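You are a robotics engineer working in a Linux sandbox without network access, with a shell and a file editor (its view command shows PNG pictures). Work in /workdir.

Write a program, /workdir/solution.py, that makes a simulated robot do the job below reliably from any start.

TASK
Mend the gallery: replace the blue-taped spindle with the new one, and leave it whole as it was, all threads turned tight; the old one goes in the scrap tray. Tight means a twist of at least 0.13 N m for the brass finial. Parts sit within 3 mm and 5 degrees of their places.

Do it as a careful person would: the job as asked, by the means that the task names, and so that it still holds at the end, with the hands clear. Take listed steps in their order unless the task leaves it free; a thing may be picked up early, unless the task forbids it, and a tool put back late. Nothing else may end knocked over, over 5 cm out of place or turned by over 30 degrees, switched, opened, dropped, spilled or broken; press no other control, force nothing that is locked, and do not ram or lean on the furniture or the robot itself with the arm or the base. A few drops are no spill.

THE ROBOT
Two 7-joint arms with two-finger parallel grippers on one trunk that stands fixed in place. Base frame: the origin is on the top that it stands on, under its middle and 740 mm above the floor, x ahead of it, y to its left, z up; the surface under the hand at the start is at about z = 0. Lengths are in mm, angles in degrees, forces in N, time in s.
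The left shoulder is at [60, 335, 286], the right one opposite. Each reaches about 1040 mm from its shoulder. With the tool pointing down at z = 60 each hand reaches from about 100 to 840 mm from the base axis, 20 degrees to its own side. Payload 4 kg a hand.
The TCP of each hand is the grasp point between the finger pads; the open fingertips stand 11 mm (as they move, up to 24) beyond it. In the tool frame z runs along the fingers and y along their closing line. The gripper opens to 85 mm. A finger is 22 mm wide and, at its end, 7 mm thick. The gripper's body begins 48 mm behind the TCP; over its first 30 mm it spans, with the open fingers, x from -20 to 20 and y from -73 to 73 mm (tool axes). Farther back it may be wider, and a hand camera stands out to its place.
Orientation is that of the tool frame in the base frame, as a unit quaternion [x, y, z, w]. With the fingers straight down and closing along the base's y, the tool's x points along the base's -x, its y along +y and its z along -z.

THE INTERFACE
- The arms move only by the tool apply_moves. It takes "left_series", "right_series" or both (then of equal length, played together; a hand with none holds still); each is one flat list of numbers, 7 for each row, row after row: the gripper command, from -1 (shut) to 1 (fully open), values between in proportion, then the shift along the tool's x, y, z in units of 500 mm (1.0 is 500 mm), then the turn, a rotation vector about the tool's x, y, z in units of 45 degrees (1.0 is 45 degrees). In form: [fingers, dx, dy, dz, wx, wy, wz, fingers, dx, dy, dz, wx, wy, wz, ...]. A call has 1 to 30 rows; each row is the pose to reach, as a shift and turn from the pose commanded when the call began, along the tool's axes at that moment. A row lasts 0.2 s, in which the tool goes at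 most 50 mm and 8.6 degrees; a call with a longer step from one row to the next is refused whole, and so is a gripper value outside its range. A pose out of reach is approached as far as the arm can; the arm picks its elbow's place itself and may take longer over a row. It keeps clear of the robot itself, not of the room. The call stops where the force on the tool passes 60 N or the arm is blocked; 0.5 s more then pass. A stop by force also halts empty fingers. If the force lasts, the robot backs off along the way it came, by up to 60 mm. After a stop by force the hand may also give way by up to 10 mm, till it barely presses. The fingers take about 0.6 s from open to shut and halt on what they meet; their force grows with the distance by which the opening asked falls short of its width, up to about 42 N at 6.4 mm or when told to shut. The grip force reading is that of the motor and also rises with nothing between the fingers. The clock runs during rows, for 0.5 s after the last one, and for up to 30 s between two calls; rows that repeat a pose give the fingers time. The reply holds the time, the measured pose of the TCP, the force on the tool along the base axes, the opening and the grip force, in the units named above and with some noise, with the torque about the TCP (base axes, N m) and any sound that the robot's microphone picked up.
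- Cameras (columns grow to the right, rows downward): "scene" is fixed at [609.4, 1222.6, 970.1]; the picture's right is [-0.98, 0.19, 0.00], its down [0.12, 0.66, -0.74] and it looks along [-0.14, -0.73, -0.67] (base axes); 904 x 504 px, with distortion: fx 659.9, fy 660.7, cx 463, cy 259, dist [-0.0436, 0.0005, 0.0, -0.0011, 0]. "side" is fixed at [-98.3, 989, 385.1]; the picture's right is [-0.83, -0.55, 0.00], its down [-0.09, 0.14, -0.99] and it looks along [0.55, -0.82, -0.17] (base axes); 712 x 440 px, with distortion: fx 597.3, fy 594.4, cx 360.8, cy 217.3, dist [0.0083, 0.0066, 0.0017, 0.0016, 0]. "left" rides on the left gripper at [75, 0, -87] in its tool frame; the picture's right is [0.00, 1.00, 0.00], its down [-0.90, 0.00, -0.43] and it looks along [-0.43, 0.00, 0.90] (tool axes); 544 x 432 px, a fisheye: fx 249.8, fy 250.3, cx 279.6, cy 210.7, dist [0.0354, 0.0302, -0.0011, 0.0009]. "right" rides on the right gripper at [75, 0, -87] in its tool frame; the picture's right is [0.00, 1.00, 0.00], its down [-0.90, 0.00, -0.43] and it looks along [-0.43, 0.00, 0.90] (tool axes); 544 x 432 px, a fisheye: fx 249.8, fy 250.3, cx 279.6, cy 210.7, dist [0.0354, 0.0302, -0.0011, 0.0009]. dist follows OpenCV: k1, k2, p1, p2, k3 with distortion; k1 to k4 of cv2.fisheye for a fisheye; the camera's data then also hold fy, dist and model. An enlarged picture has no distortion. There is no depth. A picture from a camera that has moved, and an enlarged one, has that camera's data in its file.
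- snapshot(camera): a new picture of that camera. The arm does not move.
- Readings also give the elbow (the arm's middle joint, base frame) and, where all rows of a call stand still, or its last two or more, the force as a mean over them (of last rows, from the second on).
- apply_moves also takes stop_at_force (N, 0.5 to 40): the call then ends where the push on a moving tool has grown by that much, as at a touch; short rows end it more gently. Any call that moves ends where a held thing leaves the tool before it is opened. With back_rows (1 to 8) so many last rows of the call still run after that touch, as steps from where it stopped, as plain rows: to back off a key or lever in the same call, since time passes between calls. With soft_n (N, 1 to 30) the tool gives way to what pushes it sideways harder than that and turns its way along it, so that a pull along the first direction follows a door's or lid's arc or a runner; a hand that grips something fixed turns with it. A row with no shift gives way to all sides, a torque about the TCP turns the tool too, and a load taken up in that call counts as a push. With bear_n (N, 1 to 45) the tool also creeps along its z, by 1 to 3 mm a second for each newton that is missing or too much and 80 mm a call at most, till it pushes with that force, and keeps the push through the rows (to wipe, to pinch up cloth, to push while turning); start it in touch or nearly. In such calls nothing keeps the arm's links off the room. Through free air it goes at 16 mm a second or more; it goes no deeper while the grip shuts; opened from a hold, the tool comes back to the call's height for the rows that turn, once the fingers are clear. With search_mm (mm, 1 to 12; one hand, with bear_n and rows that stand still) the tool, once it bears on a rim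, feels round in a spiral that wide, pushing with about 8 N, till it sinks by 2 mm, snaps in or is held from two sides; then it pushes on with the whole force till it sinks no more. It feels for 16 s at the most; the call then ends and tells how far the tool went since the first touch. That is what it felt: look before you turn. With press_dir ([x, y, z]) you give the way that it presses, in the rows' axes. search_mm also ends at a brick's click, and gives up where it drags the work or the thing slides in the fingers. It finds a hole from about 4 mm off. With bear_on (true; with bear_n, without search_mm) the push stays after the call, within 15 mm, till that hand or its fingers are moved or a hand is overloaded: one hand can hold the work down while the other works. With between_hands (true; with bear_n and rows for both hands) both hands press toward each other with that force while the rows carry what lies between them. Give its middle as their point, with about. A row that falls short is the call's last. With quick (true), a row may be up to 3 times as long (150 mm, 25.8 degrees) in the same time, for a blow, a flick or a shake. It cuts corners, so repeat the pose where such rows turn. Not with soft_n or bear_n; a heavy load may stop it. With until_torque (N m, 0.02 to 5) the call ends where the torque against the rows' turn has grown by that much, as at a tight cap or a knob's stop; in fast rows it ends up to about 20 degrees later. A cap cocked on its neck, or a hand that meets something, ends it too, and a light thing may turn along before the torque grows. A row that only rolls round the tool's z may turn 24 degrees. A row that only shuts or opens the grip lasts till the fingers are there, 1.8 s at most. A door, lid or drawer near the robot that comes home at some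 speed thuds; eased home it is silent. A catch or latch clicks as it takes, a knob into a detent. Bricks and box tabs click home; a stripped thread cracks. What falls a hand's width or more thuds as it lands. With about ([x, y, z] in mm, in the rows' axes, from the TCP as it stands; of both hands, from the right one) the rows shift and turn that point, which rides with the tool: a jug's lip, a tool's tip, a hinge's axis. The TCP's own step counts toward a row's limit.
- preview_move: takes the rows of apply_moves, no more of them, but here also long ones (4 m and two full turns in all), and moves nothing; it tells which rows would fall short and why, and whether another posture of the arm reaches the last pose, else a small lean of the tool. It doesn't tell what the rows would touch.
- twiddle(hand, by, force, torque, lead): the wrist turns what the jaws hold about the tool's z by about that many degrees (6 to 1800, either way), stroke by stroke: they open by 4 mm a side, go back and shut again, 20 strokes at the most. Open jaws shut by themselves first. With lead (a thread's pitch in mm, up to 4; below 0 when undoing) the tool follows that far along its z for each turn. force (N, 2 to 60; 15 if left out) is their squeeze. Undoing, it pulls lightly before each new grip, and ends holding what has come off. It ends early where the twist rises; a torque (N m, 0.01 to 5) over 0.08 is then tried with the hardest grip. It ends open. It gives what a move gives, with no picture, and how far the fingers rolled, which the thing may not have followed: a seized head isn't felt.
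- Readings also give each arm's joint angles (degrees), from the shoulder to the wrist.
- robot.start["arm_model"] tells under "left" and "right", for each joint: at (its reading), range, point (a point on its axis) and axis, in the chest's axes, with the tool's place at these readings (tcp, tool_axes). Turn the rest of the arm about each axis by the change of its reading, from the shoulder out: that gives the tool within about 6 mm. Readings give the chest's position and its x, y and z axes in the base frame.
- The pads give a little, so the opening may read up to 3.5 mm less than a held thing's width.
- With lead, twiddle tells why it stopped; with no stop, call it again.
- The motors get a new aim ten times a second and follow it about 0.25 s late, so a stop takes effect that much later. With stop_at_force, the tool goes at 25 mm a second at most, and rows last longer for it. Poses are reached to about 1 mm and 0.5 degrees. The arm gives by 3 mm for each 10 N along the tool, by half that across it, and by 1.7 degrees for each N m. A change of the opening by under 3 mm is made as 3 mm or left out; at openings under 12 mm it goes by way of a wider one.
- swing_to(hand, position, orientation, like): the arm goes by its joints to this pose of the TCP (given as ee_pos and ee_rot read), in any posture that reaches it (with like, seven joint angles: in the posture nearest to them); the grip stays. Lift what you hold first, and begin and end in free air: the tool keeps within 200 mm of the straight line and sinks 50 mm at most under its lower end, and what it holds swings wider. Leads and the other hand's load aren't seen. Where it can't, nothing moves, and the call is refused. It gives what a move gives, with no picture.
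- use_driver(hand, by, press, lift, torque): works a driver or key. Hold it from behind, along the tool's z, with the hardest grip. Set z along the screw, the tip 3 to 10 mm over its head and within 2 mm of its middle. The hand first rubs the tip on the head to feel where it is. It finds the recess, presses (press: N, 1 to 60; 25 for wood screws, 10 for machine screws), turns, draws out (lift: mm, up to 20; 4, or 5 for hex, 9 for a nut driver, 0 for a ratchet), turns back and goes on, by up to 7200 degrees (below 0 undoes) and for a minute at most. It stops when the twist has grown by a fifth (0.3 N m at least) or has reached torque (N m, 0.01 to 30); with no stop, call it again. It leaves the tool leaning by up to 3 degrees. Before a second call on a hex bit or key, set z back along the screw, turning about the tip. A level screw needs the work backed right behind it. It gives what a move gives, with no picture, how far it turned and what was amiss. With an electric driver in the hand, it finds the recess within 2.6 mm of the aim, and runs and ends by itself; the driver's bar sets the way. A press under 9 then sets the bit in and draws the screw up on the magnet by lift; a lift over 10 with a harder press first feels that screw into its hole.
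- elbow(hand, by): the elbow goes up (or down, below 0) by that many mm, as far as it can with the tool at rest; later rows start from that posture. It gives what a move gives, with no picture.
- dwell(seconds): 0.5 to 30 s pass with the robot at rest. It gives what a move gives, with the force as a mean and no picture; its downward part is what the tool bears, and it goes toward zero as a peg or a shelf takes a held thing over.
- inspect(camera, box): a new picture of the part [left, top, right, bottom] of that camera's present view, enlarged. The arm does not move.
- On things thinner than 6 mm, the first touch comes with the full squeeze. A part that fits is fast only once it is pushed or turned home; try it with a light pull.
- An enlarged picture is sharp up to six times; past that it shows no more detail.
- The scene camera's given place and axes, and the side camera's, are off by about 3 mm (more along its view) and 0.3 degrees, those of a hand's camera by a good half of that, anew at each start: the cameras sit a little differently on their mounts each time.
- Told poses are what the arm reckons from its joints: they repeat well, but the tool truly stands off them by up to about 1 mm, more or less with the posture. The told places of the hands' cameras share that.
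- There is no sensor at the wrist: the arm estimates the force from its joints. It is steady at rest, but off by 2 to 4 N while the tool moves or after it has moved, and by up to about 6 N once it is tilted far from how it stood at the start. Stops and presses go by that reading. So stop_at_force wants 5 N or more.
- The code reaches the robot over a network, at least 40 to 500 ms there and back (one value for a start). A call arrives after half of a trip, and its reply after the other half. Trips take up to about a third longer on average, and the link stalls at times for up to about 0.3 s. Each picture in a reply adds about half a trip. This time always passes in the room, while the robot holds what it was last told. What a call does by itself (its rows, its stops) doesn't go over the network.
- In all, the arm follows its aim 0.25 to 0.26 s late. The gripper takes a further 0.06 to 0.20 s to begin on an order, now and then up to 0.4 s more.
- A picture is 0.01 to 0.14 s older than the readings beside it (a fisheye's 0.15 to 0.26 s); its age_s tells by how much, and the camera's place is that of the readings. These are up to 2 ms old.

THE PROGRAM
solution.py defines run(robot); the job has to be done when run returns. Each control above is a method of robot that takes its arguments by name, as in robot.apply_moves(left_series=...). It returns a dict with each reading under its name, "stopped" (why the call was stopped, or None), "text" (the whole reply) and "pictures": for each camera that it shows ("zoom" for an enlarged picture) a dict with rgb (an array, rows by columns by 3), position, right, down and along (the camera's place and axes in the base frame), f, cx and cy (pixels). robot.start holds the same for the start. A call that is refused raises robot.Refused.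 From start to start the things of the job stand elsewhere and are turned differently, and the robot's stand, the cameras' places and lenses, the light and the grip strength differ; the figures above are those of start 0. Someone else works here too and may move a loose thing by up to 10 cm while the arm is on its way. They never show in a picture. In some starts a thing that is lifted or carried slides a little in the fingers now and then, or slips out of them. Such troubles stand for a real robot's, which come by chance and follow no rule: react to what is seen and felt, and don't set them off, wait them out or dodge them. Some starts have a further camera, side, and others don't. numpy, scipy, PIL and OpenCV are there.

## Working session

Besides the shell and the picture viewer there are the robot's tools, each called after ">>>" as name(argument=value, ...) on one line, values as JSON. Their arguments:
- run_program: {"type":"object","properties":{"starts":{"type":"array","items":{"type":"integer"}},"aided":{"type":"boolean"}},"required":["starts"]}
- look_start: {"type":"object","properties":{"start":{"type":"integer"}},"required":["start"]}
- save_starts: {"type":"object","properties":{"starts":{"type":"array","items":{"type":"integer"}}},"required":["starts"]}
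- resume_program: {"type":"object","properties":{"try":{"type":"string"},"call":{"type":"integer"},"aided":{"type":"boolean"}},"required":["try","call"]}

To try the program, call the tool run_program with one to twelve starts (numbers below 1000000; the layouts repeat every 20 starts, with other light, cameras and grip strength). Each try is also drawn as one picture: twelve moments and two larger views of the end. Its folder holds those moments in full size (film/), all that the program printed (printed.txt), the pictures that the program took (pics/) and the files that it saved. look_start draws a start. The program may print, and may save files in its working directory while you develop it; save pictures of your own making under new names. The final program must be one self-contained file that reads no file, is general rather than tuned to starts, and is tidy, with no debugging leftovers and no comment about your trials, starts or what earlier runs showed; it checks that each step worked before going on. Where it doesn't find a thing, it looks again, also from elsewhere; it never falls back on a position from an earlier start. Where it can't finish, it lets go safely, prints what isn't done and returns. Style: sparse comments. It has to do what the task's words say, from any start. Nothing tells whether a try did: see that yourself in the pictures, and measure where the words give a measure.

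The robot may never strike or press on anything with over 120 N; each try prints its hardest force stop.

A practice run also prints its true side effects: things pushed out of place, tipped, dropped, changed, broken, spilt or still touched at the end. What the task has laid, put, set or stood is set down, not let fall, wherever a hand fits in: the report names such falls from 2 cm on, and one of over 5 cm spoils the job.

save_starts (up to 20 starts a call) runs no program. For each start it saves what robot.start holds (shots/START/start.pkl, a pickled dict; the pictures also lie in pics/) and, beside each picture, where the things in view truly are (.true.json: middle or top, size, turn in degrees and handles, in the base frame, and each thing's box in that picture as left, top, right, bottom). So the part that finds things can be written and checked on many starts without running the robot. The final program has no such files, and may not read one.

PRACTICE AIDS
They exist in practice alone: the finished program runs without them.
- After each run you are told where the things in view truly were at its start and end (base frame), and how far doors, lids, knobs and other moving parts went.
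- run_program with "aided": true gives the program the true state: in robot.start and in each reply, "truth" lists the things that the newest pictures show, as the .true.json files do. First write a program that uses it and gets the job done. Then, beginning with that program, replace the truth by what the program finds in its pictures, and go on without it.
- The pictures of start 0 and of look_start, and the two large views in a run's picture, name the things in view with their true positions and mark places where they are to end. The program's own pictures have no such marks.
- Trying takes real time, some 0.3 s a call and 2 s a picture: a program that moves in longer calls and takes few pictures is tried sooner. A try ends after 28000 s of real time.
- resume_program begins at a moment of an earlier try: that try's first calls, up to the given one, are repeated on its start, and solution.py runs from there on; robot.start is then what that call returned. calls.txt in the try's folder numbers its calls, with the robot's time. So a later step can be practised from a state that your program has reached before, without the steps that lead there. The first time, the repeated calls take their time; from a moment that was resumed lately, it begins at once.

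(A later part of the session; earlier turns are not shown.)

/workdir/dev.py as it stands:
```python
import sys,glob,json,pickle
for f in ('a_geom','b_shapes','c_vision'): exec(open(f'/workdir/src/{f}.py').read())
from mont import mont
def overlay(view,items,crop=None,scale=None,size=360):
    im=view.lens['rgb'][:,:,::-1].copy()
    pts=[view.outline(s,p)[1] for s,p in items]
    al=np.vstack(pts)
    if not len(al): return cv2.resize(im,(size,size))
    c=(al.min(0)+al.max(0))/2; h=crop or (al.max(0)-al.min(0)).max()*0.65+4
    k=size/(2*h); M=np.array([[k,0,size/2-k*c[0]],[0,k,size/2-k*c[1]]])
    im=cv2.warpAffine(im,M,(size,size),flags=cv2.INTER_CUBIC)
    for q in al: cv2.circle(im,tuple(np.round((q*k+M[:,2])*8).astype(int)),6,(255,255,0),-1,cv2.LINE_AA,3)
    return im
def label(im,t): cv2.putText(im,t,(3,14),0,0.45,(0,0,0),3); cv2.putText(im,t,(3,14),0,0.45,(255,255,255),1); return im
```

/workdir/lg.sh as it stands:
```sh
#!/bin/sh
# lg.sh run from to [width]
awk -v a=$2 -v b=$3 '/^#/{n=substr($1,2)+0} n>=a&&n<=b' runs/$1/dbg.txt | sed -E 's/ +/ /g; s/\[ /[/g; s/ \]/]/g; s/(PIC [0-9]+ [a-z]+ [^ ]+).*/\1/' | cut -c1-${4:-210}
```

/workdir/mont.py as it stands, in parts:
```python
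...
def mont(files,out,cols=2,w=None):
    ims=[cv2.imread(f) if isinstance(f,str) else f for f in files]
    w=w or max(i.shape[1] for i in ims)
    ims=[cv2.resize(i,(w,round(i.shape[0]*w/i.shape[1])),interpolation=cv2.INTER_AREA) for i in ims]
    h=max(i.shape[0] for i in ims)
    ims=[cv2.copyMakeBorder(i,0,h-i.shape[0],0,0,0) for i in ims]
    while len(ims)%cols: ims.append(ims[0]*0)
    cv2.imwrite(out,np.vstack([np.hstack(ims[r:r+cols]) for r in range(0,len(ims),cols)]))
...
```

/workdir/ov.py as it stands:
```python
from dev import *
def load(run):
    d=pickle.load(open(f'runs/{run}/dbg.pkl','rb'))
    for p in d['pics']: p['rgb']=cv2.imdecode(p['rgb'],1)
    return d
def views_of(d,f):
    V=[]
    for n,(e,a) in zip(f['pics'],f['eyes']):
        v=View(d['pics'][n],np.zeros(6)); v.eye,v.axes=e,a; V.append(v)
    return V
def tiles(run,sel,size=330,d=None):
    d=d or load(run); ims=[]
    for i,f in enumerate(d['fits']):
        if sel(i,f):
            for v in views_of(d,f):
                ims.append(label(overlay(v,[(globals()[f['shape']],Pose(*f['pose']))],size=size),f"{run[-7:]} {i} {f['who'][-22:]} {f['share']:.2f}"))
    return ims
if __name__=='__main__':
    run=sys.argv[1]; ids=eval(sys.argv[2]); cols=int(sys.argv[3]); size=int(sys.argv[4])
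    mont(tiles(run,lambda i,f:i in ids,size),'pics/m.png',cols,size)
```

>>> run_program(starts=[2,9,5,8,1,12])

```text
start 2: the program ran to its end; ended at 1045 s after 476 calls; force stops 0; side effects: gallery finial is still touched; picture: runs/024_start2/film.png
truly, at the start (base frame, mm): spindle middle [366.0, 440.0, 76.0], turned -180.0 degrees; spindle middle [322.0, 440.0, 76.0], turned -180.0 degrees; spindle middle [399.0, 353.0, 67.0], turned 148.0 degrees; spindle middle [234.0, 440.0, 76.0], turned -180.0 degrees; top rail middle [300.0, 440.0, 128.0], turned 180.0 degrees; brass finial middle [412.0, 440.0, 155.0], turned -180.0 degrees; brass finial middle [188.0, 440.0, 155.0], turned -180.0 degrees; blue-taped spindle middle [278.0, 440.0, 76.0], turned -180.0 degrees; scrap tray top [619.0, 380.0, 4.0], turned -176.0 degrees; parquetry leaflet middle [589.0, 60.0, 133.0], turned -90.0 degrees; broad diamond middle [420.0, 80.0, 10.0], turned -99.0 degrees; broad diamond middle [325.0, 128.0, 10.0], turned -86.0 degrees; broad diamond middle [230.0, 80.0, 10.0], turned -82.0 degrees; ten-sided frame middle [285.0, -100.0, 12.0], turned -90.0 degrees; broad diamond middle [420.0, 175.0, 10.0], turned -83.0 degrees; gallery base middle [300.0, 440.0, 77.0], turned -180.0 degrees
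truly, at the end (base frame, mm): spindle middle [374.0, 443.0, 88.0], turned -177.0 degrees; spindle middle [330.0, 443.0, 88.0], turned -177.0 degrees; spindle middle [286.0, 443.0, 88.0], turned 152.0 degrees; spindle middle [242.0, 443.0, 88.0], turned -179.0 degrees; top rail middle [309.0, 443.0, 140.0], turned 180.0 degrees; brass finial middle [42.0, 189.0, 13.0], turned -40.0 degrees; brass finial middle [279.0, 228.0, 20.0], turned 145.0 degrees; blue-taped spindle middle [611.0, 382.0, 12.0], turned 4.0 degrees; scrap tray top [620.0, 380.0, 4.0], turned -176.0 degrees; broad diamond middle [230.0, 175.0, 10.0], turned -96.0 degrees; broad diamond middle [230.0, 80.0, 10.0], turned -82.0 degrees; broad diamond middle [325.0, 128.0, 10.0], turned -86.0 degrees; gallery base middle [308.0, 443.0, 89.0], turned 180.0 degrees; ten-sided frame middle [285.0, -100.0, 12.0], turned -90.0 degrees; broad diamond middle [420.0, 175.0, 10.0], turned -83.0 degrees; broad diamond middle [420.0, 80.0, 10.0], turned -99.0 degrees
INJECT far (-140, -120, 75)
FAILED bring far finial | the far finial slipped out of the fingers | t 598.6 #251
FAILED measure_on_post far finial | the far finial is not where it should be | t 607.8 #257
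FAILED bring far finial | the far finial is held askew | t 651.0 #278
FAILED measure_on_post far finial | the far finial is not where it should be | t 676.3 #292
FAILED bring far finial | the stud is not where it should be | t 731.7 #321
FAILED measure_on_post far finial | the far finial is not where it should be | t 765.6 #337
FAILED bring far finial | the stud is not where it should be | t 812.4 #360
FAILED park far finial | the far finial does not come to rest | t 829.2 #367
FAILED bring far finial | the stud is not where it should be | t 834.8 #371
FAILED park far finial | the far finial slipped out of the fingers | t 840.7 #374
FAILED measure_on_post far finial | the far finial is not where it should be | t 857.7 #382
FAILED bring far finial | the far finial is not where it should be | t 942.3 #424
FAILED measure_on_post far finial | the far finial is not where it should be | t 961.0 #432
EXC TypeError("can't multiply sequence by non-int of type 'numpy.bool'") ['_at', 'attempt', 'bring', 'place_finial', 'raise_over']

start 9: the program ran to its end; ended at 1222 s after 521 calls; force stops 0; side effects: none; picture: runs/024_start9/film.png
truly, at the start (base frame, mm): spindle middle [366.0, 340.0, 76.0], turned -180.0 degrees; spindle middle [322.0, 340.0, 76.0], turned -180.0 degrees; spindle middle [401.0, 253.0, 67.0], turned 152.0 degrees; spindle middle [234.0, 340.0, 76.0], turned -180.0 degrees; top rail middle [300.0, 340.0, 128.0], turned 180.0 degrees; brass finial middle [412.0, 340.0, 155.0], turned -180.0 degrees; brass finial middle [188.0, 340.0, 155.0], turned -180.0 degrees; blue-taped spindle middle [278.0, 340.0, 76.0], turned -180.0 degrees; scrap tray top [626.0, 312.0, 4.0], turned -178.0 degrees; broad diamond middle [325.0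, 28.0, 10.0], turned -86.0 degrees; broad diamond middle [420.0, -20.0, 10.0], turned -99.0 degrees; parquetry leaflet middle [589.0, -40.0, 133.0], turned -90.0 degrees; broad diamond middle [420.0, 75.0, 10.0], turned -83.0 degrees; broad diamond middle [230.0, -20.0, 10.0], turned -82.0 degrees; broad diamond middle [230.0, 75.0, 10.0], turned -96.0 degrees; spindle block middle [401.0, 253.0, 11.0], turned 152.0 degrees
truly, at the end (base frame, mm): spindle middle [365.0, 340.0, 76.0], turned -180.0 degrees; spindle middle [321.0, 340.0, 76.0], turned -180.0 degrees; spindle middle [278.0, 340.0, 76.0], turned 172.0 degrees; spindle middle [233.0, 341.0, 76.0], turned -180.0 degrees; top rail middle [299.0, 340.0, 128.0], turned 180.0 degrees; brass finial middle [411.0, 339.0, 155.0], turned -7.0 degrees; brass finial middle [187.0, 341.0, 155.0], turned -59.0 degrees; blue-taped spindle middle [623.0, 314.0, 12.0], turned 1.0 degrees; scrap tray top [626.0, 312.0, 4.0], turned -178.0 degrees; gallery base middle [299.0, 340.0, 77.0], turned 180.0 degrees; spindle block middle [401.0, 253.0, 11.0], turned 152.0 degrees; slim diamond middle [420.0, -380.0, 10.0], turned -99.0 degrees; scrap tray middle [626.0, 312.0, 18.0], turned -178.0 degrees; ten-sided frame middle [285.0, -200.0, 12.0], turned -90.0 degrees; slim diamond middle [325.0, -428.0, 10.0], turned -86.0 degrees; broad diamond middle [430.0, 61.0, 10.0], turned -98.0 degrees
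INJECT far (20, -120, 200)
FAILED bring far finial | the far finial slipped out of the fingers | t 605.9 #265
FAILED measure_on_post far finial | the far finial is not where it should be | t 614.8 #271
INJECT near (-170, -100, 75)
FAILED bring near finial | the near finial slipped out of the fingers | t 824.6 #350
FAILED measure_on_post near finial | the near finial is not where it should be | t 832.7 #356
FAILED bring near finial | the near finial is held askew | t 869.7 #373
FAILED measure_on_post near finial | the near finial is not where it should be | t 893.5 #387
FAILED bring near finial | the near finial slipped out of the fingers | t 933.0 #407
FAILED measure_on_post near finial | the near finial is not where it should be | t 947.8 #415
FAILED bring near finial | the near finial is held askew | t 985.2 #436
FAILED measure_on_post near finial | the near finial is not where it should be | t 999.0 #444

start 5: the program ran to its end; ended at 1096 s after 430 calls; force stops 0; side effects: none; picture: runs/024_start5/film.png
truly, at the start (base frame, mm): spindle middle [366.0, 290.0, 76.0], turned -180.0 degrees; spindle middle [322.0, 290.0, 76.0], turned -180.0 degrees; spindle middle [511.0, 226.0, 67.0], turned 168.0 degrees; spindle middle [234.0, 290.0, 76.0], turned -180.0 degrees; top rail middle [300.0, 290.0, 128.0], turned 180.0 degrees; brass finial middle [412.0, 290.0, 155.0], turned -180.0 degrees; brass finial middle [188.0, 290.0, 155.0], turned -180.0 degrees; blue-taped spindle middle [278.0, 290.0, 76.0], turned -180.0 degrees; scrap tray top [621.0, 266.0, 4.0], turned -178.0 degrees; gallery base middle [300.0, 290.0, 77.0], turned -180.0 degrees; broad diamond middle [420.0, 25.0, 10.0], turned -83.0 degrees; broad diamond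 middle [325.0, -22.0, 10.0], turned -86.0 degrees; broad diamond middle [420.0, -70.0, 10.0], turned -99.0 degrees; parquetry leaflet middle [589.0, -90.0, 133.0], turned -90.0 degrees; broad diamond middle [230.0, 25.0, 10.0], turned -96.0 degrees; spindle block middle [511.0, 226.0, 11.0], turned 168.0 degrees
truly, at the end (base frame, mm): spindle middle [366.0, 289.0, 76.0], turned 180.0 degrees; spindle middle [322.0, 290.0, 76.0], turned -180.0 degrees; spindle middle [278.0, 290.0, 76.0], turned 165.0 degrees; spindle middle [234.0, 290.0, 76.0], turned -180.0 degrees; top rail middle [300.0, 289.0, 128.0], turned 180.0 degrees; brass finial middle [412.0, 289.0, 155.0], turned 170.0 degrees; brass finial middle [188.0, 291.0, 155.0], turned 172.0 degrees; blue-taped spindle middle [617.0, 266.0, 12.0], turned 3.0 degrees; scrap tray top [621.0, 266.0, 4.0], turned -178.0 degrees; gallery base middle [300.0, 290.0, 77.0], turned 180.0 degrees; spindle block middle [511.0, 226.0, 11.0], turned 168.0 degrees; ten-sided frame middle [285.0, -250.0, 12.0], turned -90.0 degrees; scrap tray middle [621.0, 266.0, 18.0], turned -178.0 degrees; slim diamond middle [420.0, -430.0, 10.0], turned -99.0 degrees; slim diamond middle [325.0, -478.0, 10.0], turned -86.0 degrees
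INJECT far (-60, -75, 200)
FAILED bring far finial | the far finial slipped out of the fingers | t 641.6 #264
FAILED measure_on_post far finial | the far finial is not where it should be | t 651.6 #270
INJECT near (-100, -60, 215)
FAILED bring near finial | the near finial slipped out of the fingers | t 871.8 #347
FAILED measure_on_post near finial | the near finial is not where it should be | t 880.5 #353

start 8: the program ran to its end; ended at 1236 s after 553 calls; force stops 0; side effects: gallery base tipped; gallery base was pushed out of place; picture: runs/024_start8/film.png
truly, at the start (base frame, mm): spindle middle [366.0, 290.0, 76.0], turned -180.0 degrees; spindle middle [322.0, 290.0, 76.0], turned -180.0 degrees; spindle middle [504.0, 334.0, 67.0], turned -171.0 degrees; spindle middle [234.0, 290.0, 76.0], turned -180.0 degrees; top rail middle [300.0, 290.0, 128.0], turned 180.0 degrees; brass finial middle [412.0, 290.0, 155.0], turned -180.0 degrees; brass finial middle [188.0, 290.0, 155.0], turned -180.0 degrees; blue-taped spindle middle [278.0, 290.0, 76.0], turned -180.0 degrees; scrap tray top [616.0, 227.0, 4.0], turned 178.0 degrees; broad diamond middle [420.0, 25.0, 10.0], turned -83.0 degrees; broad diamond middle [325.0, -22.0, 10.0], turned -86.0 degrees; broad diamond middle [420.0, -70.0, 10.0], turned -99.0 degrees; parquetry leaflet middle [589.0, -90.0, 133.0], turned -90.0 degrees; broad diamond middle [230.0, 25.0, 10.0], turned -96.0 degrees; gallery base middle [300.0, 290.0, 77.0], turned -180.0 degrees; broad diamond middle [230.0, -70.0, 10.0], turned -82.0 degrees
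truly, at the end (base frame, mm): spindle middle [339.0, 266.0, 36.0], turned 156.0 degrees; spindle middle [298.0, 280.0, 37.0], turned 160.0 degrees; spindle middle [257.0, 294.0, 39.0], turned 160.0 degrees; spindle middle [215.0, 308.0, 41.0], turned 160.0 degrees; top rail middle [261.0, 238.0, 34.0], turned 161.0 degrees; brass finial middle [357.0, 177.0, 28.0], turned -14.0 degrees; brass finial middle [190.0, 302.0, 30.0], turned 133.0 degrees; blue-taped spindle middle [610.0, 230.0, 12.0], turned -1.0 degrees; scrap tray top [617.0, 227.0, 4.0], turned 178.0 degrees; gallery base middle [277.0, 287.0, 39.0], turned 161.0 degrees; spindle block middle [504.0, 334.0, 11.0], turned -171.0 degrees; ten-sided frame middle [285.0, -250.0, 12.0], turned -90.0 degrees; scrap tray middle [617.0, 227.0, 18.0], turned 178.0 degrees; slim diamond middle [420.0, -430.0, 10.0], turned -99.0 degrees; slim diamond middle [325.0, -478.0, 10.0], turned -86.0 degrees
INJECT far (100, -50, 215)
FAILED bring far finial | the far finial slipped out of the fingers | t 601.2 #260
FAILED measure_on_post far finial | the far finial is not where it should be | t 610.6 #266
INJECT near (-112, -30, 215)
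FAILED bring near finial | the near finial slipped out of the fingers | t 911.4 #383
FAILED measure_on_post near finial | the near finial is not where it should be | t 919.5 #389
FAILED measure_on_post near finial | stopped in row 13 (left hand): the arm was blocked (arm near the robot's body); the commanded pose is now the measured one | t 974.0 #419
FAILED bring near finial | the stud is not where it should be | t 1110.4 #487
FAILED measure_on_post near finial | the near finial is not where it should be | t 1130.7 #499
FAILED bring near finial | the stud is not where it should be | t 1174.7 #520
FAILED park near finial | a pose is out of reach | t 1177.0 #522
FAILED bring near finial | the stud is not where it should be | t 1183.5 #526
FAILED park near finial | a pose is out of reach | t 1185.9 #528
FAILED bring near finial | the stud is not where it should be | t 1192.5 #532
FAILED park near finial | a pose is out of reach | t 1194.8 #534
FAILED bring near finial | the stud is not where it should be | t 1201.9 #538
FAILED park near finial | a pose is out of reach | t 1204.3 #540
FAILED bring near finial | the stud is not where it should be | t 1211.5 #544
FAILED park near finial | a pose is out of reach | t 1213.8 #546
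Stopped: a pose is out of reach. Not done: put on the near finial, tighten the near finial, leave the old spindle in the tray
FAILED park near finial | a pose is out of reach | t 1216.9 #548

start 1: the program ran to its end; ended at 930 s after 378 calls; force stops 0; side effects: none; picture: runs/024_start1/film.png
truly, at the start (base frame, mm): spindle middle [416.0, 290.0, 76.0], turned -180.0 degrees; spindle middle [372.0, 290.0, 76.0], turned -180.0 degrees; spindle middle [483.0, 214.0, 67.0], turned -159.0 degrees; spindle middle [284.0, 290.0, 76.0], turned -180.0 degrees; top rail middle [350.0, 290.0, 128.0], turned 180.0 degrees; brass finial middle [462.0, 290.0, 155.0], turned -180.0 degrees; brass finial middle [238.0, 290.0, 155.0], turned -180.0 degrees; blue-taped spindle middle [328.0, 290.0, 76.0], turned -180.0 degrees; scrap tray top [666.0, 295.0, 4.0], turned 177.0 degrees; broad diamond middle [375.0, -22.0, 10.0], turned -86.0 degrees; broad diamond middle [280.0, 25.0, 10.0], turned -96.0 degrees; broad diamond middle [470.0, 25.0, 10.0], turned -83.0 degrees; broad diamond middle [280.0, -70.0, 10.0], turned -82.0 degrees; broad diamond middle [470.0, -70.0, 10.0], turned -99.0 degrees; spindle block middle [483.0, 214.0, 11.0], turned -159.0 degrees; gallery base middle [350.0, 290.0, 77.0], turned -180.0 degrees
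truly, at the end (base frame, mm): spindle middle [415.0, 289.0, 76.0], turned 180.0 degrees; spindle middle [371.0, 290.0, 76.0], turned 180.0 degrees; spindle middle [328.0, 290.0, 76.0], turned -161.0 degrees; spindle middle [284.0, 290.0, 76.0], turned 180.0 degrees; top rail middle [350.0, 290.0, 128.0], turned 179.0 degrees; brass finial middle [462.0, 289.0, 155.0], turned -84.0 degrees; brass finial middle [238.0, 291.0, 155.0], turned 103.0 degrees; blue-taped spindle middle [662.0, 296.0, 12.0], turned -2.0 degrees; scrap tray top [666.0, 295.0, 4.0], turned 177.0 degrees; gallery base middle [350.0, 290.0, 77.0], turned 180.0 degrees; spindle block middle [483.0, 215.0, 11.0], turned -160.0 degrees; ten-sided frame middle [335.0, -250.0, 12.0], turned -90.0 degrees; slim diamond middle [375.0, -478.0, 10.0], turned -86.0 degrees; slim diamond middle [470.0, -430.0, 10.0], turned -99.0 degrees; scrap tray middle [666.0, 295.0, 18.0], turned 177.0 degrees
INJECT old (150, -150, 200)
FAILED bring old spindle | the old spindle slipped out of the fingers | t 429.5 #165
FAILED see_scrapped old spindle | the old spindle is not in the tray | t 434.5 #170
FAILED bring old spindle | a pose is out of reach | t 481.0 #193
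FAILED bring old spindle | a pose is out of reach | t 482.8 #195

start 12: the program ran to its end; ended at 1143 s after 509 calls; force stops 0; side effects: none; picture: runs/024_start12/film.png
truly, at the start (base frame, mm): spindle middle [416.0, 290.0, 76.0], turned -180.0 degrees; spindle middle [372.0, 290.0, 76.0], turned -180.0 degrees; spindle middle [550.0, 336.0, 67.0], turned -176.0 degrees; spindle middle [284.0, 290.0, 76.0], turned -180.0 degrees; top rail middle [350.0, 290.0, 128.0], turned 180.0 degrees; brass finial middle [462.0, 290.0, 155.0], turned -180.0 degrees; brass finial middle [238.0, 290.0, 155.0], turned -180.0 degrees; blue-taped spindle middle [328.0, 290.0, 76.0], turned -180.0 degrees; scrap tray top [658.0, 245.0, 4.0], turned -177.0 degrees; broad diamond middle [375.0, -22.0, 10.0], turned -86.0 degrees; broad diamond middle [280.0, 25.0, 10.0], turned -96.0 degrees; broad diamond middle [470.0, 25.0, 10.0], turned -83.0 degrees; broad diamond middle [280.0, -70.0, 10.0], turned -82.0 degrees; broad diamond middle [470.0, -70.0, 10.0], turned -99.0 degrees; gallery base middle [350.0, 290.0, 77.0], turned -180.0 degrees; parquetry leaflet middle [639.0, -90.0, 133.0], turned -90.0 degrees
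truly, at the end (base frame, mm): spindle middle [415.0, 289.0, 76.0], turned -180.0 degrees; spindle middle [371.0, 289.0, 76.0], turned -180.0 degrees; spindle middle [327.0, 290.0, 76.0], turned 76.0 degrees; spindle middle [283.0, 289.0, 76.0], turned -180.0 degrees; top rail middle [348.0, 134.0, 7.0], turned 180.0 degrees; brass finial middle [386.0, 197.0, 20.0], turned 40.0 degrees; brass finial middle [314.0, 192.0, 20.0], turned 71.0 degrees; blue-taped spindle middle [661.0, 245.0, 12.0], turned 2.0 degrees; scrap tray top [658.0, 245.0, 4.0], turned -177.0 degrees; gallery base middle [349.0, 289.0, 77.0], turned 180.0 degrees; spindle block middle [550.0, 336.0, 11.0], turned -176.0 degrees; ten-sided frame middle [335.0, -250.0, 12.0], turned -90.0 degrees; slim diamond middle [375.0, -478.0, 10.0], turned -86.0 degrees; slim diamond middle [470.0, -430.0, 10.0], turned -99.0 degrees; scrap tray middle [658.0, 245.0, 18.0], turned -177.0 degrees
INJECT new (60, -60, 300)
FAILED bring new spindle | the new spindle slipped out of the fingers | t 521.4 #187
FAILED see_fitted new spindle | the new spindle is not where it should be | t 527.5 #191
FAILED bring new spindle | the new spindle is held askew | t 575.7 #212
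FAILED see_fitted new spindle | the new spindle is not where it should be | t 601.2 #224
INJECT rail (0, -110, 200)
FAILED bring rail | the rail slipped out of the fingers | t 717.6 #280
FAILED see_rail_home rail | the rail is not where it should be | t 729.7 #286
FAILED bring rail | the rail does not go onto its studs | t 789.0 #317
FAILED park rail | there is no free place on the bench for the rail | t 800.2 #324
FAILED bring rail | the rail does not go onto its studs | t 816.2 #335
FAILED park rail | there is no free place on the bench for the rail | t 827.8 #342
FAILED bring rail | the rail does not go onto its studs | t 845.5 #354
FAILED park rail | there is no free place on the bench for the rail | t 856.4 #361
FAILED bring rail | the rail does not go onto its studs | t 870.8 #371
FAILED see_rail_home rail | the rail is not where it should be | t 905.3 #389
FAILED bring rail | the rail does not go onto its studs | t 960.8 #418
FAILED see_rail_home rail | the rail is not where it should be | t 988.0 #432
FAILED bring rail | the rail does not go onto its studs | t 1047.0 #463
FAILED see_rail_home rail | the rail is not where it should be | t 1077.6 #479
FAILED bring rail | the rail is not where it should be | t 1126.5 #502
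FAILED see_rail_home rail | the rail is not where it should be | t 1139.0 #508
Stopped: the rail is not where it should be. Not done: put the rail back, put on the far finial, tighten the far finial, put on the near finial, tighten the near finial, leave the old spindle in the tray
```

```bash
cd /workdir && ./lg.sh 024_start8 404 424 215 | grep -v PIC | grep -v "FIT.*pose_at_rest" | cut -c1-215
```

```text
#404 954.0 pick_up/reach_in/settle [194.6 104.6 25.] e [0.1 0.3 0.] yaw 100.9 [0. -0.3] F [0.1, 0.9, -0.1] Mz -0.08 w 38.4 0.0 j [60 31 2 141 -6 8 -153] 
#405 955.2 pick_up/take/grip [194.5 104.8 24.9] e [-0. 0.5 -0.1] yaw 100.9 [0. -0.3] F [0.0, 0.8, -0.3] Mz -0.02 w 25.6 23.0 j [60 31 2 141 -6 8 -153] 
 FIT 243 pick_up/take FINIAL [199.48 79.97 11.] d [0.16 1.1 0.] rot [-0. -0. -0.38] share 0.46
#407 PREVIEW left hand would fall short: row 14, 15, 16, 17, 18, 19 (row 14: the arm would meet the robot's body; short by 7.0 mm and 137.0 degrees; another posture of the a
#408 PREVIEW every row is in reach
#409 961.3 place_finial/raise_over [187.6 277.8 206.8] e [0.2 -0.3 -0.7] yaw 90.7 [-0.3 57.] F [0.8, -3.0, 1.7] Mz 0.27 w 25.6 22.7 j [84 53 19 119 16 89 -163] 
 FIT 244 place_finial/seat/measure_stud STUD_END [189.17 290.86 121.] d [1.41 1.24 0.] rot [0. 0. 0.] share 0.91
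 FIT 245 place_finial/seat/check_load FINIAL [187.93 290.96 178.5] d [0.04 1.66 -1.8] rot [0.22 -0.13 0.01] share 0.90
 FIT 246 place_finial/seat/check_load FINIAL [187.93 290.97 178.47] d [0.03 3.54 -1.09] rot [4.11 -0.1 0.03] share 0.90
 FIT 247 place_finial/seat/check_load FINIAL [187.93 290.96 178.52] d [0.06 -0.16 -2.65] rot [-3.71 -0.15 -0.01] share 0.90
 FIT 248 place_finial/seat/check_load FINIAL [187.92 286.99 178.26] d [-0.01 2.46 -0.44] rot [-0.89 -0.13 0.01] share 0.69
 FIT 249 place_finial/seat/check_load FINIAL [187.92 291.18 178.71] d [0.07 -2.56 -3.99] rot [-6.76 0.36 -0.07] share 0.71
 MOVED True [-25.2 0.2 14.] slant 84.3 hold [-26.9 0.3 15.9]
#412 963.2 place_finial/seat/settle [189. 278.6 174.8] e [0.2 0.8 -0.5] yaw 90.4 [-0.2 57.] F [1.4, -0.2, 2.2] Mz 0.4 w 25.6 22.7 j [87 59 24 118 13 84 -160] 
#413 964.7 place_finial/seat/settle [188.4 277.8 175.6] e [-0.4 0. 0.3] yaw 90.5 [-0.2 57.] F [1.0, -1.4, 3.5] Mz 0.38 w 25.6 22.7 j [89 60 27 118 11 84 -156] 
#414 966.3 place_finial/seat/feel [188.7 279. 167.9] e [-0.1 1.2 -0.] yaw 90.5 [-0.3 57.] F [-0.2, -0.8, 2.8] Mz 0.21 w 25.6 23.4 j [89 61 27 118 11 83 -157] stopped in row 3 (left hand): the force on the tool chang
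#415 967.5 place_finial/seat/let_go/grip [188.5 277.3 168.] e [-0.3 -0.5 0.1] yaw 90.5 [-0.3 57.] F [-1.2, -0.6, 1.6] Mz -0.14 w 38.4 0.0 j [89 61 27 118 11 83 -156] 
#416 969.0 place_finial/seat/let_go [188.9 233.3 173.] e [-0.1 0.3 0.6] yaw 90.5 [-0.2 57.] F [1.5, -1.5, 1.3] Mz 0.43 w 38.4 0.1 j [90 61 27 110 10 91 -155] 
#417 972.1 measure_on_post [188.5 261.9 216.8] e [0. 0. 0.] yaw 62.4 [17.5 33.] F [2.1, 0.1, 1.2] Mz 0.34 w 84.8 0.0 j [104 8 25 136 22 72 -154] stopped in row 13 (left hand): the arm was blocked (arm near the robot
#418 973.0 back_off/grip [188.5 261.8 216.9] e [0. -0.1 0.1] yaw 62.4 [17.6 33.] F [2.1, 0.1, 1.3] Mz 0.34 w 84.8 0.0 j [104 8 25 136 22 72 -154] 
#419 974.0 back_off [188.5 261.9 216.9] e [0. 0. 0.1] yaw 62.4 [17.6 33.] F [2.1, 0.1, 1.3] Mz 0.32 w 84.8 0.1 j [104 8 25 136 22 72 -154] 
FAILED measure_on_post near finial | stopped in row 13 (left hand): the arm was blocked (arm near the robot's body); the commanded pose is now the measured one | t 974.0 #419
#420 978.8 search_bench [189.6 293.1 260.3] e [0.5 0.3 0.3] yaw 36.5 [0.1 0.1] F [-0.4, 0.3, 1.0] Mz -0.16 w 84.8 0.1 j [50 -25 19 132 8 72 -72] 
#422 982.7 search_bench [189.1 292.9 260.5] e [0. 0.1 0.5] yaw -73.3 [0.2 -0.1] F [0.0, 0.9, -0.3] Mz -0.21 w 84.8 0.0 j [93 -38 34 133 20 80 5] 
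#424 985.0 search_bench [187.4 326.8 215.4] e [-0.4 -0.4 0.4] yaw -58.9 [0.1 -0.1] F [-1.1, 1.4, -0.6] Mz -0.1 w 84.8 0.1 j [64 -30 34 141 18 66 18] 
```

```bash
cd /workdir && ./lg.sh 024_start2 310 376 200 | grep -v PIC | grep -v -E "FIT.*(pose_at_rest|check_load|measure_on_post)|search_bench|measure_on_post|back_off/grip|settle" | cut -c1-200; echo; ./lg.sh 024_start2 462 480 200 | grep -v PIC | awk '!/FIT.*pose_at_rest/ || $NF>0.5'
```

```text
#310 719.3 pick_up/take/grip [332.6 241.3 26.7] e [0.3 -0.2 -0.3] yaw -89.0 [0. 14.8] F [0.5, -0.3, 0.2] Mz -0.05 w 25.6 24.6 j [27 35 -6 130 37 28 22] 
 FIT 153 pick_up/take FINIAL [332.81 269.79 11.] d [1.08 -1.25 0.] rot [0. -0. -0.11] share 0.57
#312 PREVIEW every row is in reach
#313 724.9 place_finial/raise_over [412.6 453. 210.9] e [0.4 -0.1 0.1] yaw -89.7 [0.7 -53.7] F [-2.5, -0.3, -1.1] Mz 0.25 w 25.6 24.6 j [-60 53 -17 86 -32 97 145] 
 FIT 154 place_finial/seat/measure_stud STUD_END [412.77 439.8 121.] d [-0.18 -0.2 0.] rot [0. 0. 0.] share 0.79
 MOVED False [-23.5 -0.6 22.5] slant 69.8 hold [-23.5 -0.6 22.5]
#318 729.3 place_finial/seat/feel [412.5 452.3 172.4] e [0.5 -0.5 -0.] yaw -89.7 [0.4 -53.8] F [-2.4, -2.6, -0.8] Mz 0.23 w 25.6 24.8 j [-59 57 -16 86 -31 94 148] stopped in row 3 (left hand): the for
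#319 730.5 place_finial/seat [413. 453.1 211.9] e [0.8 0. 1.1] yaw -89.7 [0.3 -53.8] F [-1.5, -0.1, -2.4] Mz -0.01 w 26.0 25.0 j [-59 53 -16 85 -32 98 145] 
 FIT 160 place_finial/seat/measure_stud STUD_END [416.71 437.15 121.] d [3.76 -2.85 0.] rot [0. 0. 0.] share 0.25
#321 731.7 back_off [412.5 453. 222.4] e [0.3 -0.1 0.6] yaw -89.6 [0.4 -53.8] F [-1.9, -1.4, -2.4] Mz 0.22 w 26.0 24.8 j [-59 52 -17 85 -32 98 144] 
FAILED bring far finial | the stud is not where it should be | t 731.7 #321
#322 736.8 park/reserve_spot [281.7 349.7 259.6] e [0.2 0.6 -0.4] yaw 0.0 [0.2 0.3] F [0.9, -1.9, -1.1] Mz -0.06 w 26.0 25.1 j [-70 -14 -50 122 -12 67 25] 
#324 740.9 park/hover [331.7 244. 77.4] e [0.1 0.1 -0.4] yaw -89.6 [0. -0.2] F [0.0, -1.7, -0.3] Mz -0.06 w 26.0 24.6 j [-15 29 -43 133 40 31 30] 
 MOVED True [-23.5 -0.6 22.5] slant 70.7 hold [-24.9 -1.2 22.5]
#326 742.5 park [331.9 244.4 77.6] e [0.3 0.5 -0.2] yaw -89.5 [0. -0.2] F [0.2, -1.8, -0.2] Mz -0.06 w 26.0 24.7 j [-15 29 -43 133 40 31 30] 
#327 746.0 park/set_down/feel [332.2 244.2 31.7] e [0.6 0.3 -0.] yaw -89.5 [0. -0.2] F [0.9, -1.6, -0.2] Mz -0.1 w 25.6 24.1 j [-5 35 -30 136 52 21 19] stopped in row 14 (left hand): the force on the 
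#328 747.1 park/set_down/let_go/grip [332.2 244. 31.6] e [0.6 0.1 -0.1] yaw -89.5 [0. -0.2] F [0.8, -1.5, 0.4] Mz -0.09 w 38.4 0.2 j [-5 35 -30 136 52 21 19] 
#329 748.6 park/set_down/let_go [331.2 244.3 76.] e [-0.4 0.4 -0.7] yaw -89.5 [0.1 -0.1] F [-0.3, 1.5, -0.7] Mz -0.11 w 38.4 0.1 j [-15 29 -42 133 41 30 30] 
#330 750.9 straighten/swing [330.9 243.9 349.9] e [-0.7 -0. -0.1] yaw -89.8 [0.2 -0.1] F [0.9, -1.2, -0.9] Mz -0.08 w 38.4 0.0 j [-57 -7 -65 101 -6 82 83] 
#331 SWING 755.7 [-10.9, 2.7, -10.5, 94.8, 0.7, 82.7, 0.5] None
#337 765.6 back_off [413. 439.5 216.7] e [0. -0.5 -0.3] yaw 96.6 [0.4 -0.2] F [1.5, -0.7, -0.7] Mz -0.05 w 85.3 0.0 j [-3 14 19 109 -6 58 -73] 
#347 PREVIEW every row is in reach
#348 788.2 pick_up/reach_in [333.2 240.4 215.4] e [0.7 -0.7 0.4] yaw -89.5 [-0.1 14.6] F [2.1, -1.5, -0.2] Mz 0.04 w 37.6 0.0 j [23 10 -9 117 16 63 49] 
#350 799.0 pick_up/reach_in/feel [333.9 239.6 26.8] e [1.4 -1.5 -0.2] yaw -89.4 [-0.2 14.5] F [1.3, 0.0, 1.0] Mz -0.01 w 37.6 0.0 j [30 35 -1 130 31 26 29] 
#355 805.5 pick_up/take/grip [332.5 240.5 27.4] e [0. -0.6 0.4] yaw -89.4 [0.2 14.7] F [1.5, -1.6, -2.2] Mz 0.02 w 25.6 25.5 j [31 35 0 130 31 26 28] 
 FIT 183 pick_up/take FINIAL [332.85 269.57 11.] d [0.59 -1.11 0.] rot [0. -0. 0.29] share 0.57
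#357 PREVIEW every row is in reach
#358 811.2 place_finial/raise_over [412. 453.9 211.4] e [-0.2 0.2 -0.] yaw -89.7 [0.8 -53.8] F [-3.1, -0.8, -0.3] Mz 0.36 w 25.6 25.3 j [-54 52 -6 86 -36 101 150] 
 FIT 184 place_finial/seat/measure_stud STUD_END [415.6 436.73 121.] d [2.65 -3.27 0.] rot [0. 0. 0.] share 0.25
#360 812.4 back_off [411.7 453.7 222.3] e [-0.5 0. -0.1] yaw -89.7 [0.8 -53.8] F [-1.9, -1.5, -2.0] Mz 0.21 w 25.6 24.9 j [-54 50 -7 86 -37 102 150] 
FAILED bring far finial | the stud is not where it should be | t 812.4 #360
#361 817.4 park/reserve_spot [281.8 349.5 260.] e [0.3 0.4 0.] yaw 0.5 [0.1 -0.1] F [1.4, -0.3, -0.1] Mz -0.07 w 25.6 24.8 j [-57 -11 -41 122 -8 66 18] 
#363 821.6 park/hover [331.8 242.8 78.5] e [0.2 -0.7 -0.1] yaw -89.6 [0. -0.2] F [0.0, -2.7, -0.8] Mz -0.06 w 25.6 24.7 j [-12 28 -38 133 36 29 34] 
 MOVED True [-23.9 -0.5 23.3] slant 68.1 hold [-24.7 -0.2 25.6]
#365 823.1 park [332. 243.1 78.6] e [0.4 -0.4 -0.] yaw -89.5 [0. -0.2] F [0.0, -2.9, -0.8] Mz -0.06 w 25.6 24.2 j [-12 28 -38 133 36 29 34] 
#366 826.4 park/set_down/feel [332.5 241.7 30.2] e [0.9 -1.8 2.4] yaw -89.7 [0.2 -0.1] F [1.8, -3.0, 4.2] Mz 0.04 w 25.6 24.6 j [0 34 -24 136 47 18 24] 
#367 829.2 back_off [331.2 242.6 228.] e [-0.4 -0.9 0.2] yaw -89.4 [-0.1 0.1] F [0.9, -0.2, -2.8] Mz -0.11 w 25.6 24.7 j [-37 8 -59 118 8 58 63] 
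FAILED park far finial | the far finial does not come to rest | t 829.2 #367
#368 PREVIEW every row is in reach
#369 833.5 place_finial/raise_over [412.8 454.9 213.] e [0.3 0.4 -0.4] yaw -89.4 [0.7 -53.2] F [-3.0, -1.4, -2.4] Mz 0.36 w 25.6 24.9 j [-78 66 -57 85 -8 87 118] 
 FIT 190 place_finial/seat/measure_stud STUD_END [416.85 442.06 121.] d [3.9 2.07 0.] rot [0. 0. 0.] share 0.22
#371 834.8 back_off [412.5 454.5 224.1] e [-0. -0. -0.3] yaw -89.3 [0.7 -53.2] F [-2.8, -1.7, -2.2] Mz 0.27 w 25.6 24.5 j [-78 64 -58 85 -9 87 117] 
FAILED bring far finial | the stud is not where it should be | t 834.8 #371
#372 838.7 park/reserve_spot [301.8 366.1 259.5] e [0. 0. 0.] yaw -13.6 [10.9 -2.4] F [-1.3, -0.4, -1.7] Mz -0.05 w 0.0 20.0 j [-116 -42 -49 127 -41 85 94] stopped in row 18 (left hand): the held thin
#374 840.7 back_off [301.9 366.4 259.5] e [0.1 0.3 0.] yaw -13.6 [10.9 -2.4] F [-0.6, 0.1, -2.0] Mz -0.06 w 12.0 0.0 j [-117 -42 -49 127 -41 85 94] 
FAILED park far finial | the far finial slipped out of the fingers | t 840.7 #374
#375 842.1 straighten/swing [301.5 365.9 350.1] e [-0.3 -0.2 0.1] yaw -13.6 [10.9 -2.4] F [0.2, -0.5, -1.5] Mz -0.22 w 12.0 0.2 j [-113 -39 -41 112 -36 98 88] 
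#376 SWING 847.9 [-1.0, 2.4, 0.2, 95.1, 0.0, 82.7, 1.0] None

 FIT 265 search_bench/pose_at_rest FINIAL [56.26 204.75 11.] d [-4.99 8.8 0.] rot [-0. 0. 14.85] share 0.63
 FIT 270 search_bench/pose_at_rest FINIAL [55.12 205.49 9.09] d [-1.14 0.73 -1.91] rot [1.92 5.07 1.49] share 0.93
#464 PREVIEW left hand would fall short: row 8, 9, 10, 11, 12 (row 8: the arm would meet the robot's body; short by 2.0 mm and 5.0 degrees; no clear posture reaches the last
#465 PREVIEW left hand would fall short: row 12, 13, 14, 15, 16 (row 12: joint 1, 7 at its end (1 is at the shoulder); short by 1.0 mm and 33.0 degrees; another posture of t
#466 PREVIEW left hand would fall short: row 18 (row 18: the arm would meet the robot's body; short by 7.0 mm and 0.0 degrees; no clear posture reaches the last pose from he
#467 PREVIEW every row is in reach
#468 1026.8 pick_up/reach_in [49.8 183.1 213.8] e [1. -1.1 -1.2] yaw -42.9 [-25. 23.5] F [0.5, 1.0, 0.0] Mz -0.02 w 54.8 0.0 j [-59 -43 -88 124 -26 97 35] 
#470 1037.6 pick_up/reach_in/feel [50.3 183.5 23.7] e [1.5 -0.7 -1.1] yaw -42.9 [-25.1 23.5] F [0.7, -0.6, 0.7] Mz 0.01 w 54.8 0.1 j [-82 -57 -128 133 -49 64 42] 
#471 1038.6 pick_up/reach_in/settle [50.2 183.3 23.9] e [1.4 -0.9 -0.9] yaw -42.9 [-25.1 23.4] F [0.9, -0.5, 0.5] Mz 0.03 w 54.8 0.1 j [-82 -57 -128 133 -49 64 42] 
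#472 1040.0 pick_up/reach_in/settle [50.1 183.4 24.2] e [1.3 -0.8 -0.6] yaw -43.1 [-25.1 23.6] F [1.8, -0.7, -0.5] Mz -0.06 w 54.8 0.1 j [-82 -57 -128 133 -49 65 42] 
#473 1041.4 pick_up/reach_in/settle [49.4 183.7 23.7] e [0.6 -0.5 -1.1] yaw -42.9 [-25.1 23.4] F [0.2, -1.1, 1.3] Mz -0.15 w 54.8 0.0 j [-82 -57 -128 133 -49 65 42] 
#474 1042.8 pick_up/reach_in/settle [49.4 183.9 24.2] e [0.6 -0.3 -0.6] yaw -42.9 [-25.1 23.5] F [0.8, 0.6, -0.4] Mz 0.03 w 54.8 0.1 j [-82 -57 -127 133 -49 65 42] 
#475 1044.5 pick_up/take/grip [49.1 183.5 24.6] e [0.3 -0.7 -0.2] yaw -43.0 [-25.1 23.4] F [-0.1, 1.1, -1.6] Mz 0.08 w 41.2 24.6 j [-82 -57 -127 134 -49 65 42] 
 FIT 271 pick_up/take FINIAL [53.43 206.65 9.09] d [-1.68 1.17 0.] rot [0. -0. 0.82] share 0.74
Traceback (most recent call last):
 File "solution.py", line 1428, in run
 try: _run(spy)
 ~~~~^^^^^
 File "solution.py", line 1358, in run
 while steps and steps[0][1](*steps[0][2:]):
 ~~~~~~~~~~~^^^^^^^^^^^^^^^
 File "solution.py", line 1311, in move
 self.attempt(self.bring, part, take_from_home, deliver)
 ~~~~~~~~~~~~^^^^^^^^^^^^^^^^^^^^^^^^^^^^^^^^^^^^^^^^^^^
 File "solution.py", line 1403, in _at
 ok=_at0(self,step,*a)
 File "solution.py", line 1284, in attempt
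 step(*args)
 ~~~~^^^^^^^
 File "solution.py", line 1302, in bring
 deliver(part)
 ~~~~~~~^^^^^^
 File "solution.py", line 1130, in place_finial
 self.raise_over(foot + 40 * UP)
 ~~~~~~~~~~~~~~~^^^^^^^^^^^^^^^^
 File "solution.py", line 1120, in raise_over
 for yaw in yaws * stud_shows:
 ~~~~~^~~~~~~~~~~~
TypeError: can't multiply sequence by non-int of type 'numpy.bool'
```

```bash
cd /workdir && ./lg.sh 024_start8 425 490 170 | grep -v PIC | grep -v -E "FIT.*pose_at_rest|search_bench" | cut -c1-170 | head -24; python3 -c "
from ov import *
d=load('024_start2'); P=[p for p in d['pics'] if 313<p['call']<324]
print([(p['call'],p['who']) for p in P])
mont([cv2.resize(p['rgb'],(300,300)) for p in P],'pics/m.png',4,300)
"
```

```text
#457 SWING 1057.8 [-4.9, 2.7, -3.7, 94.8, 0.0, 82.6, 1.1] None
#470 1088.0 lift_finial/reserve_spot [280. 201.3 259.6] e [-0.3 1.1 -0.4] yaw 0.3 [0.1 0.5] F [0.9, 0.2, 0.4] Mz 0.02 w 84.8 0.0 j [-34 -5 -59 118 -4 65 -23] 
 FIT 348 lift_finial/reserve_spot/choose_spot/spare_in SPINDLE [129.68 309.79 14.] d [7.68 3.79 0.] rot [0. 0. 0.] share 0.45
#472 1090.3 lift_finial/measure_on_post [187.5 290.3 216.6] e [-0.3 0.7 -0.4] yaw 35.0 [0.2 0.2] F [-0.5, 0.4, 0.3] Mz -0.23 w 84.8 0.1 j [-40 -26 -33 138 -15 64 -18] 
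#474 1094.4 lift_finial/measure_on_post [188. 290.5 216.2] e [0.2 0.9 -0.8] yaw -74.9 [0.1 0.2] F [-0.7, -0.2, 0.0] Mz -0.13 w 84.8 0.1 j [-3 -20 -13 139 -5 60 68] 
 FIT 349 lift_finial/measure_on_post FINIAL [187.47 287.55 139.43] d [-0.29 -2.07 4.43] rot [0. 0. 0.] share 0.00
 FIT 350 lift_finial/measure_on_post FINIAL [188.37 290.16 140.17] d [0.61 0.55 2.17] rot [0. 0. 0.] share 0.93
 FIT 351 lift_finial/measure_on_post FINIAL [188.37 290.16 140.18] d [0.61 0.54 -0.82] rot [0. 0. 0.] share 0.92
#476 1097.1 lift_finial/reach_in [188.6 290.5 216.5] e [-0.6 0.9 -0.5] yaw -34.4 [-6.3 4.8] F [1.0, 0.3, -1.4] Mz -0.06 w 38.0 0.2 j [-14 -13 -27 135 -3 64 23] 
#477 1100.0 lift_finial/reach_in/feel [189.1 290.7 173.3] e [-0.1 1.1 -0.6] yaw -34.5 [-6.4 4.7] F [-0.5, 1.0, 0.4] Mz -0.11 w 38.0 0.0 j [-13 -6 -31 141 0 52 18] 
#478 1101.0 lift_finial/reach_in/settle [189.1 290.7 173.5] e [-0.1 1.1 -0.4] yaw -34.5 [-6.4 4.9] F [-0.4, 0.9, 0.5] Mz -0.12 w 38.0 0.0 j [-13 -6 -31 141 -1 52 18] 
#479 1102.5 lift_finial/reach_in/settle [189.6 290.1 173.5] e [0.4 0.5 -0.4] yaw -34.5 [-6.5 4.6] F [0.6, 0.2, -0.5] Mz -0.05 w 38.0 0.1 j [-13 -6 -30 141 -1 52 18] 
#480 1103.8 lift_finial/take/grip [189.4 290. 173.6] e [0.2 0.4 -0.3] yaw -34.5 [-6.5 4.6] F [-0.1, 0.1, 0.3] Mz -0.12 w 25.6 23.0 j [-13 -6 -30 141 -1 52 18] 
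 FIT 352 lift_finial/take FINIAL [188.9 290.81 141.] d [0.53 0.65 0.] rot [0. 0. -0.] share 0.77
#482 1105.7 lift_finial [188.8 290.6 174.] e [-0.5 0.5 -0.9] yaw -4.7 [-8. 0.8] F [-0.1, -1.8, -0.4] Mz -0.42 w 25.6 22.5 j [-18 -6 -28 141 -4 53 -2] 
#483 1107.0 lift_finial/draw_out/feel [188.2 290.7 186.1] e [-1.1 0.6 -0.8] yaw -4.5 [-8.1 0.8] F [0.1, 0.3, -3.8] Mz -0.18 w 25.6 22.3 j [-18 -8 -27 139 -5 56 -1] 
#484 PREVIEW every row is in reach
#485 1109.0 place_finial/raise_over [187.3 289.9 213.5] e [-1.2 0.9 -0.1] yaw -20.0 [-7.6 2.7] F [-3.1, -0.5, 2.1] Mz -0.08 w 25.6 22.2 j [-17 -12 -27 135 -4 64 13] 
 FIT 353 place_finial/seat/measure_stud STUD_END [187.77 289.62 121.] d [0.01 -0. 0.] rot [0. 0. 0.] share 0.00
#487 1110.4 back_off [188.3 289.3 223.9] e [-0.2 0.3 -0.7] yaw -20.0 [-7.2 2.8] F [0.6, -1.0, -5.3] Mz -0.19 w 25.6 22.7 j [-16 -14 -26 134 -5 66 13] 
FAILED bring near finial | the stud is not where it should be | t 1110.4 #487
#488 1113.8 park/hover [264.7 190.1 78.] e [0.1 0.3 0.4] yaw -89.9 [0.2 7.8] F [-0.1, -0.7, -0.2] Mz -0.02 w 26.0 23.2 j [16 26 -32 136 36 33 11] 
 FIT 354 park/check_load FINIAL [265.15 181.71 55.47] d [0.07 -9.15 10.07] rot [-5.06 0.03 -0.06] share 0.60
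 FIT 355 park/check_load FINIAL [265.08 185.29 53.53] d [-0. -7.85 8.] rot [-1.34 -0.01 0.] share 0.38
[(314, 'place_finial/seat/measure_stud'), (315, 'place_finial/seat/check_load'), (320, 'place_finial/seat/measure_stud'), (323, 'park/reserve_spot')]
```

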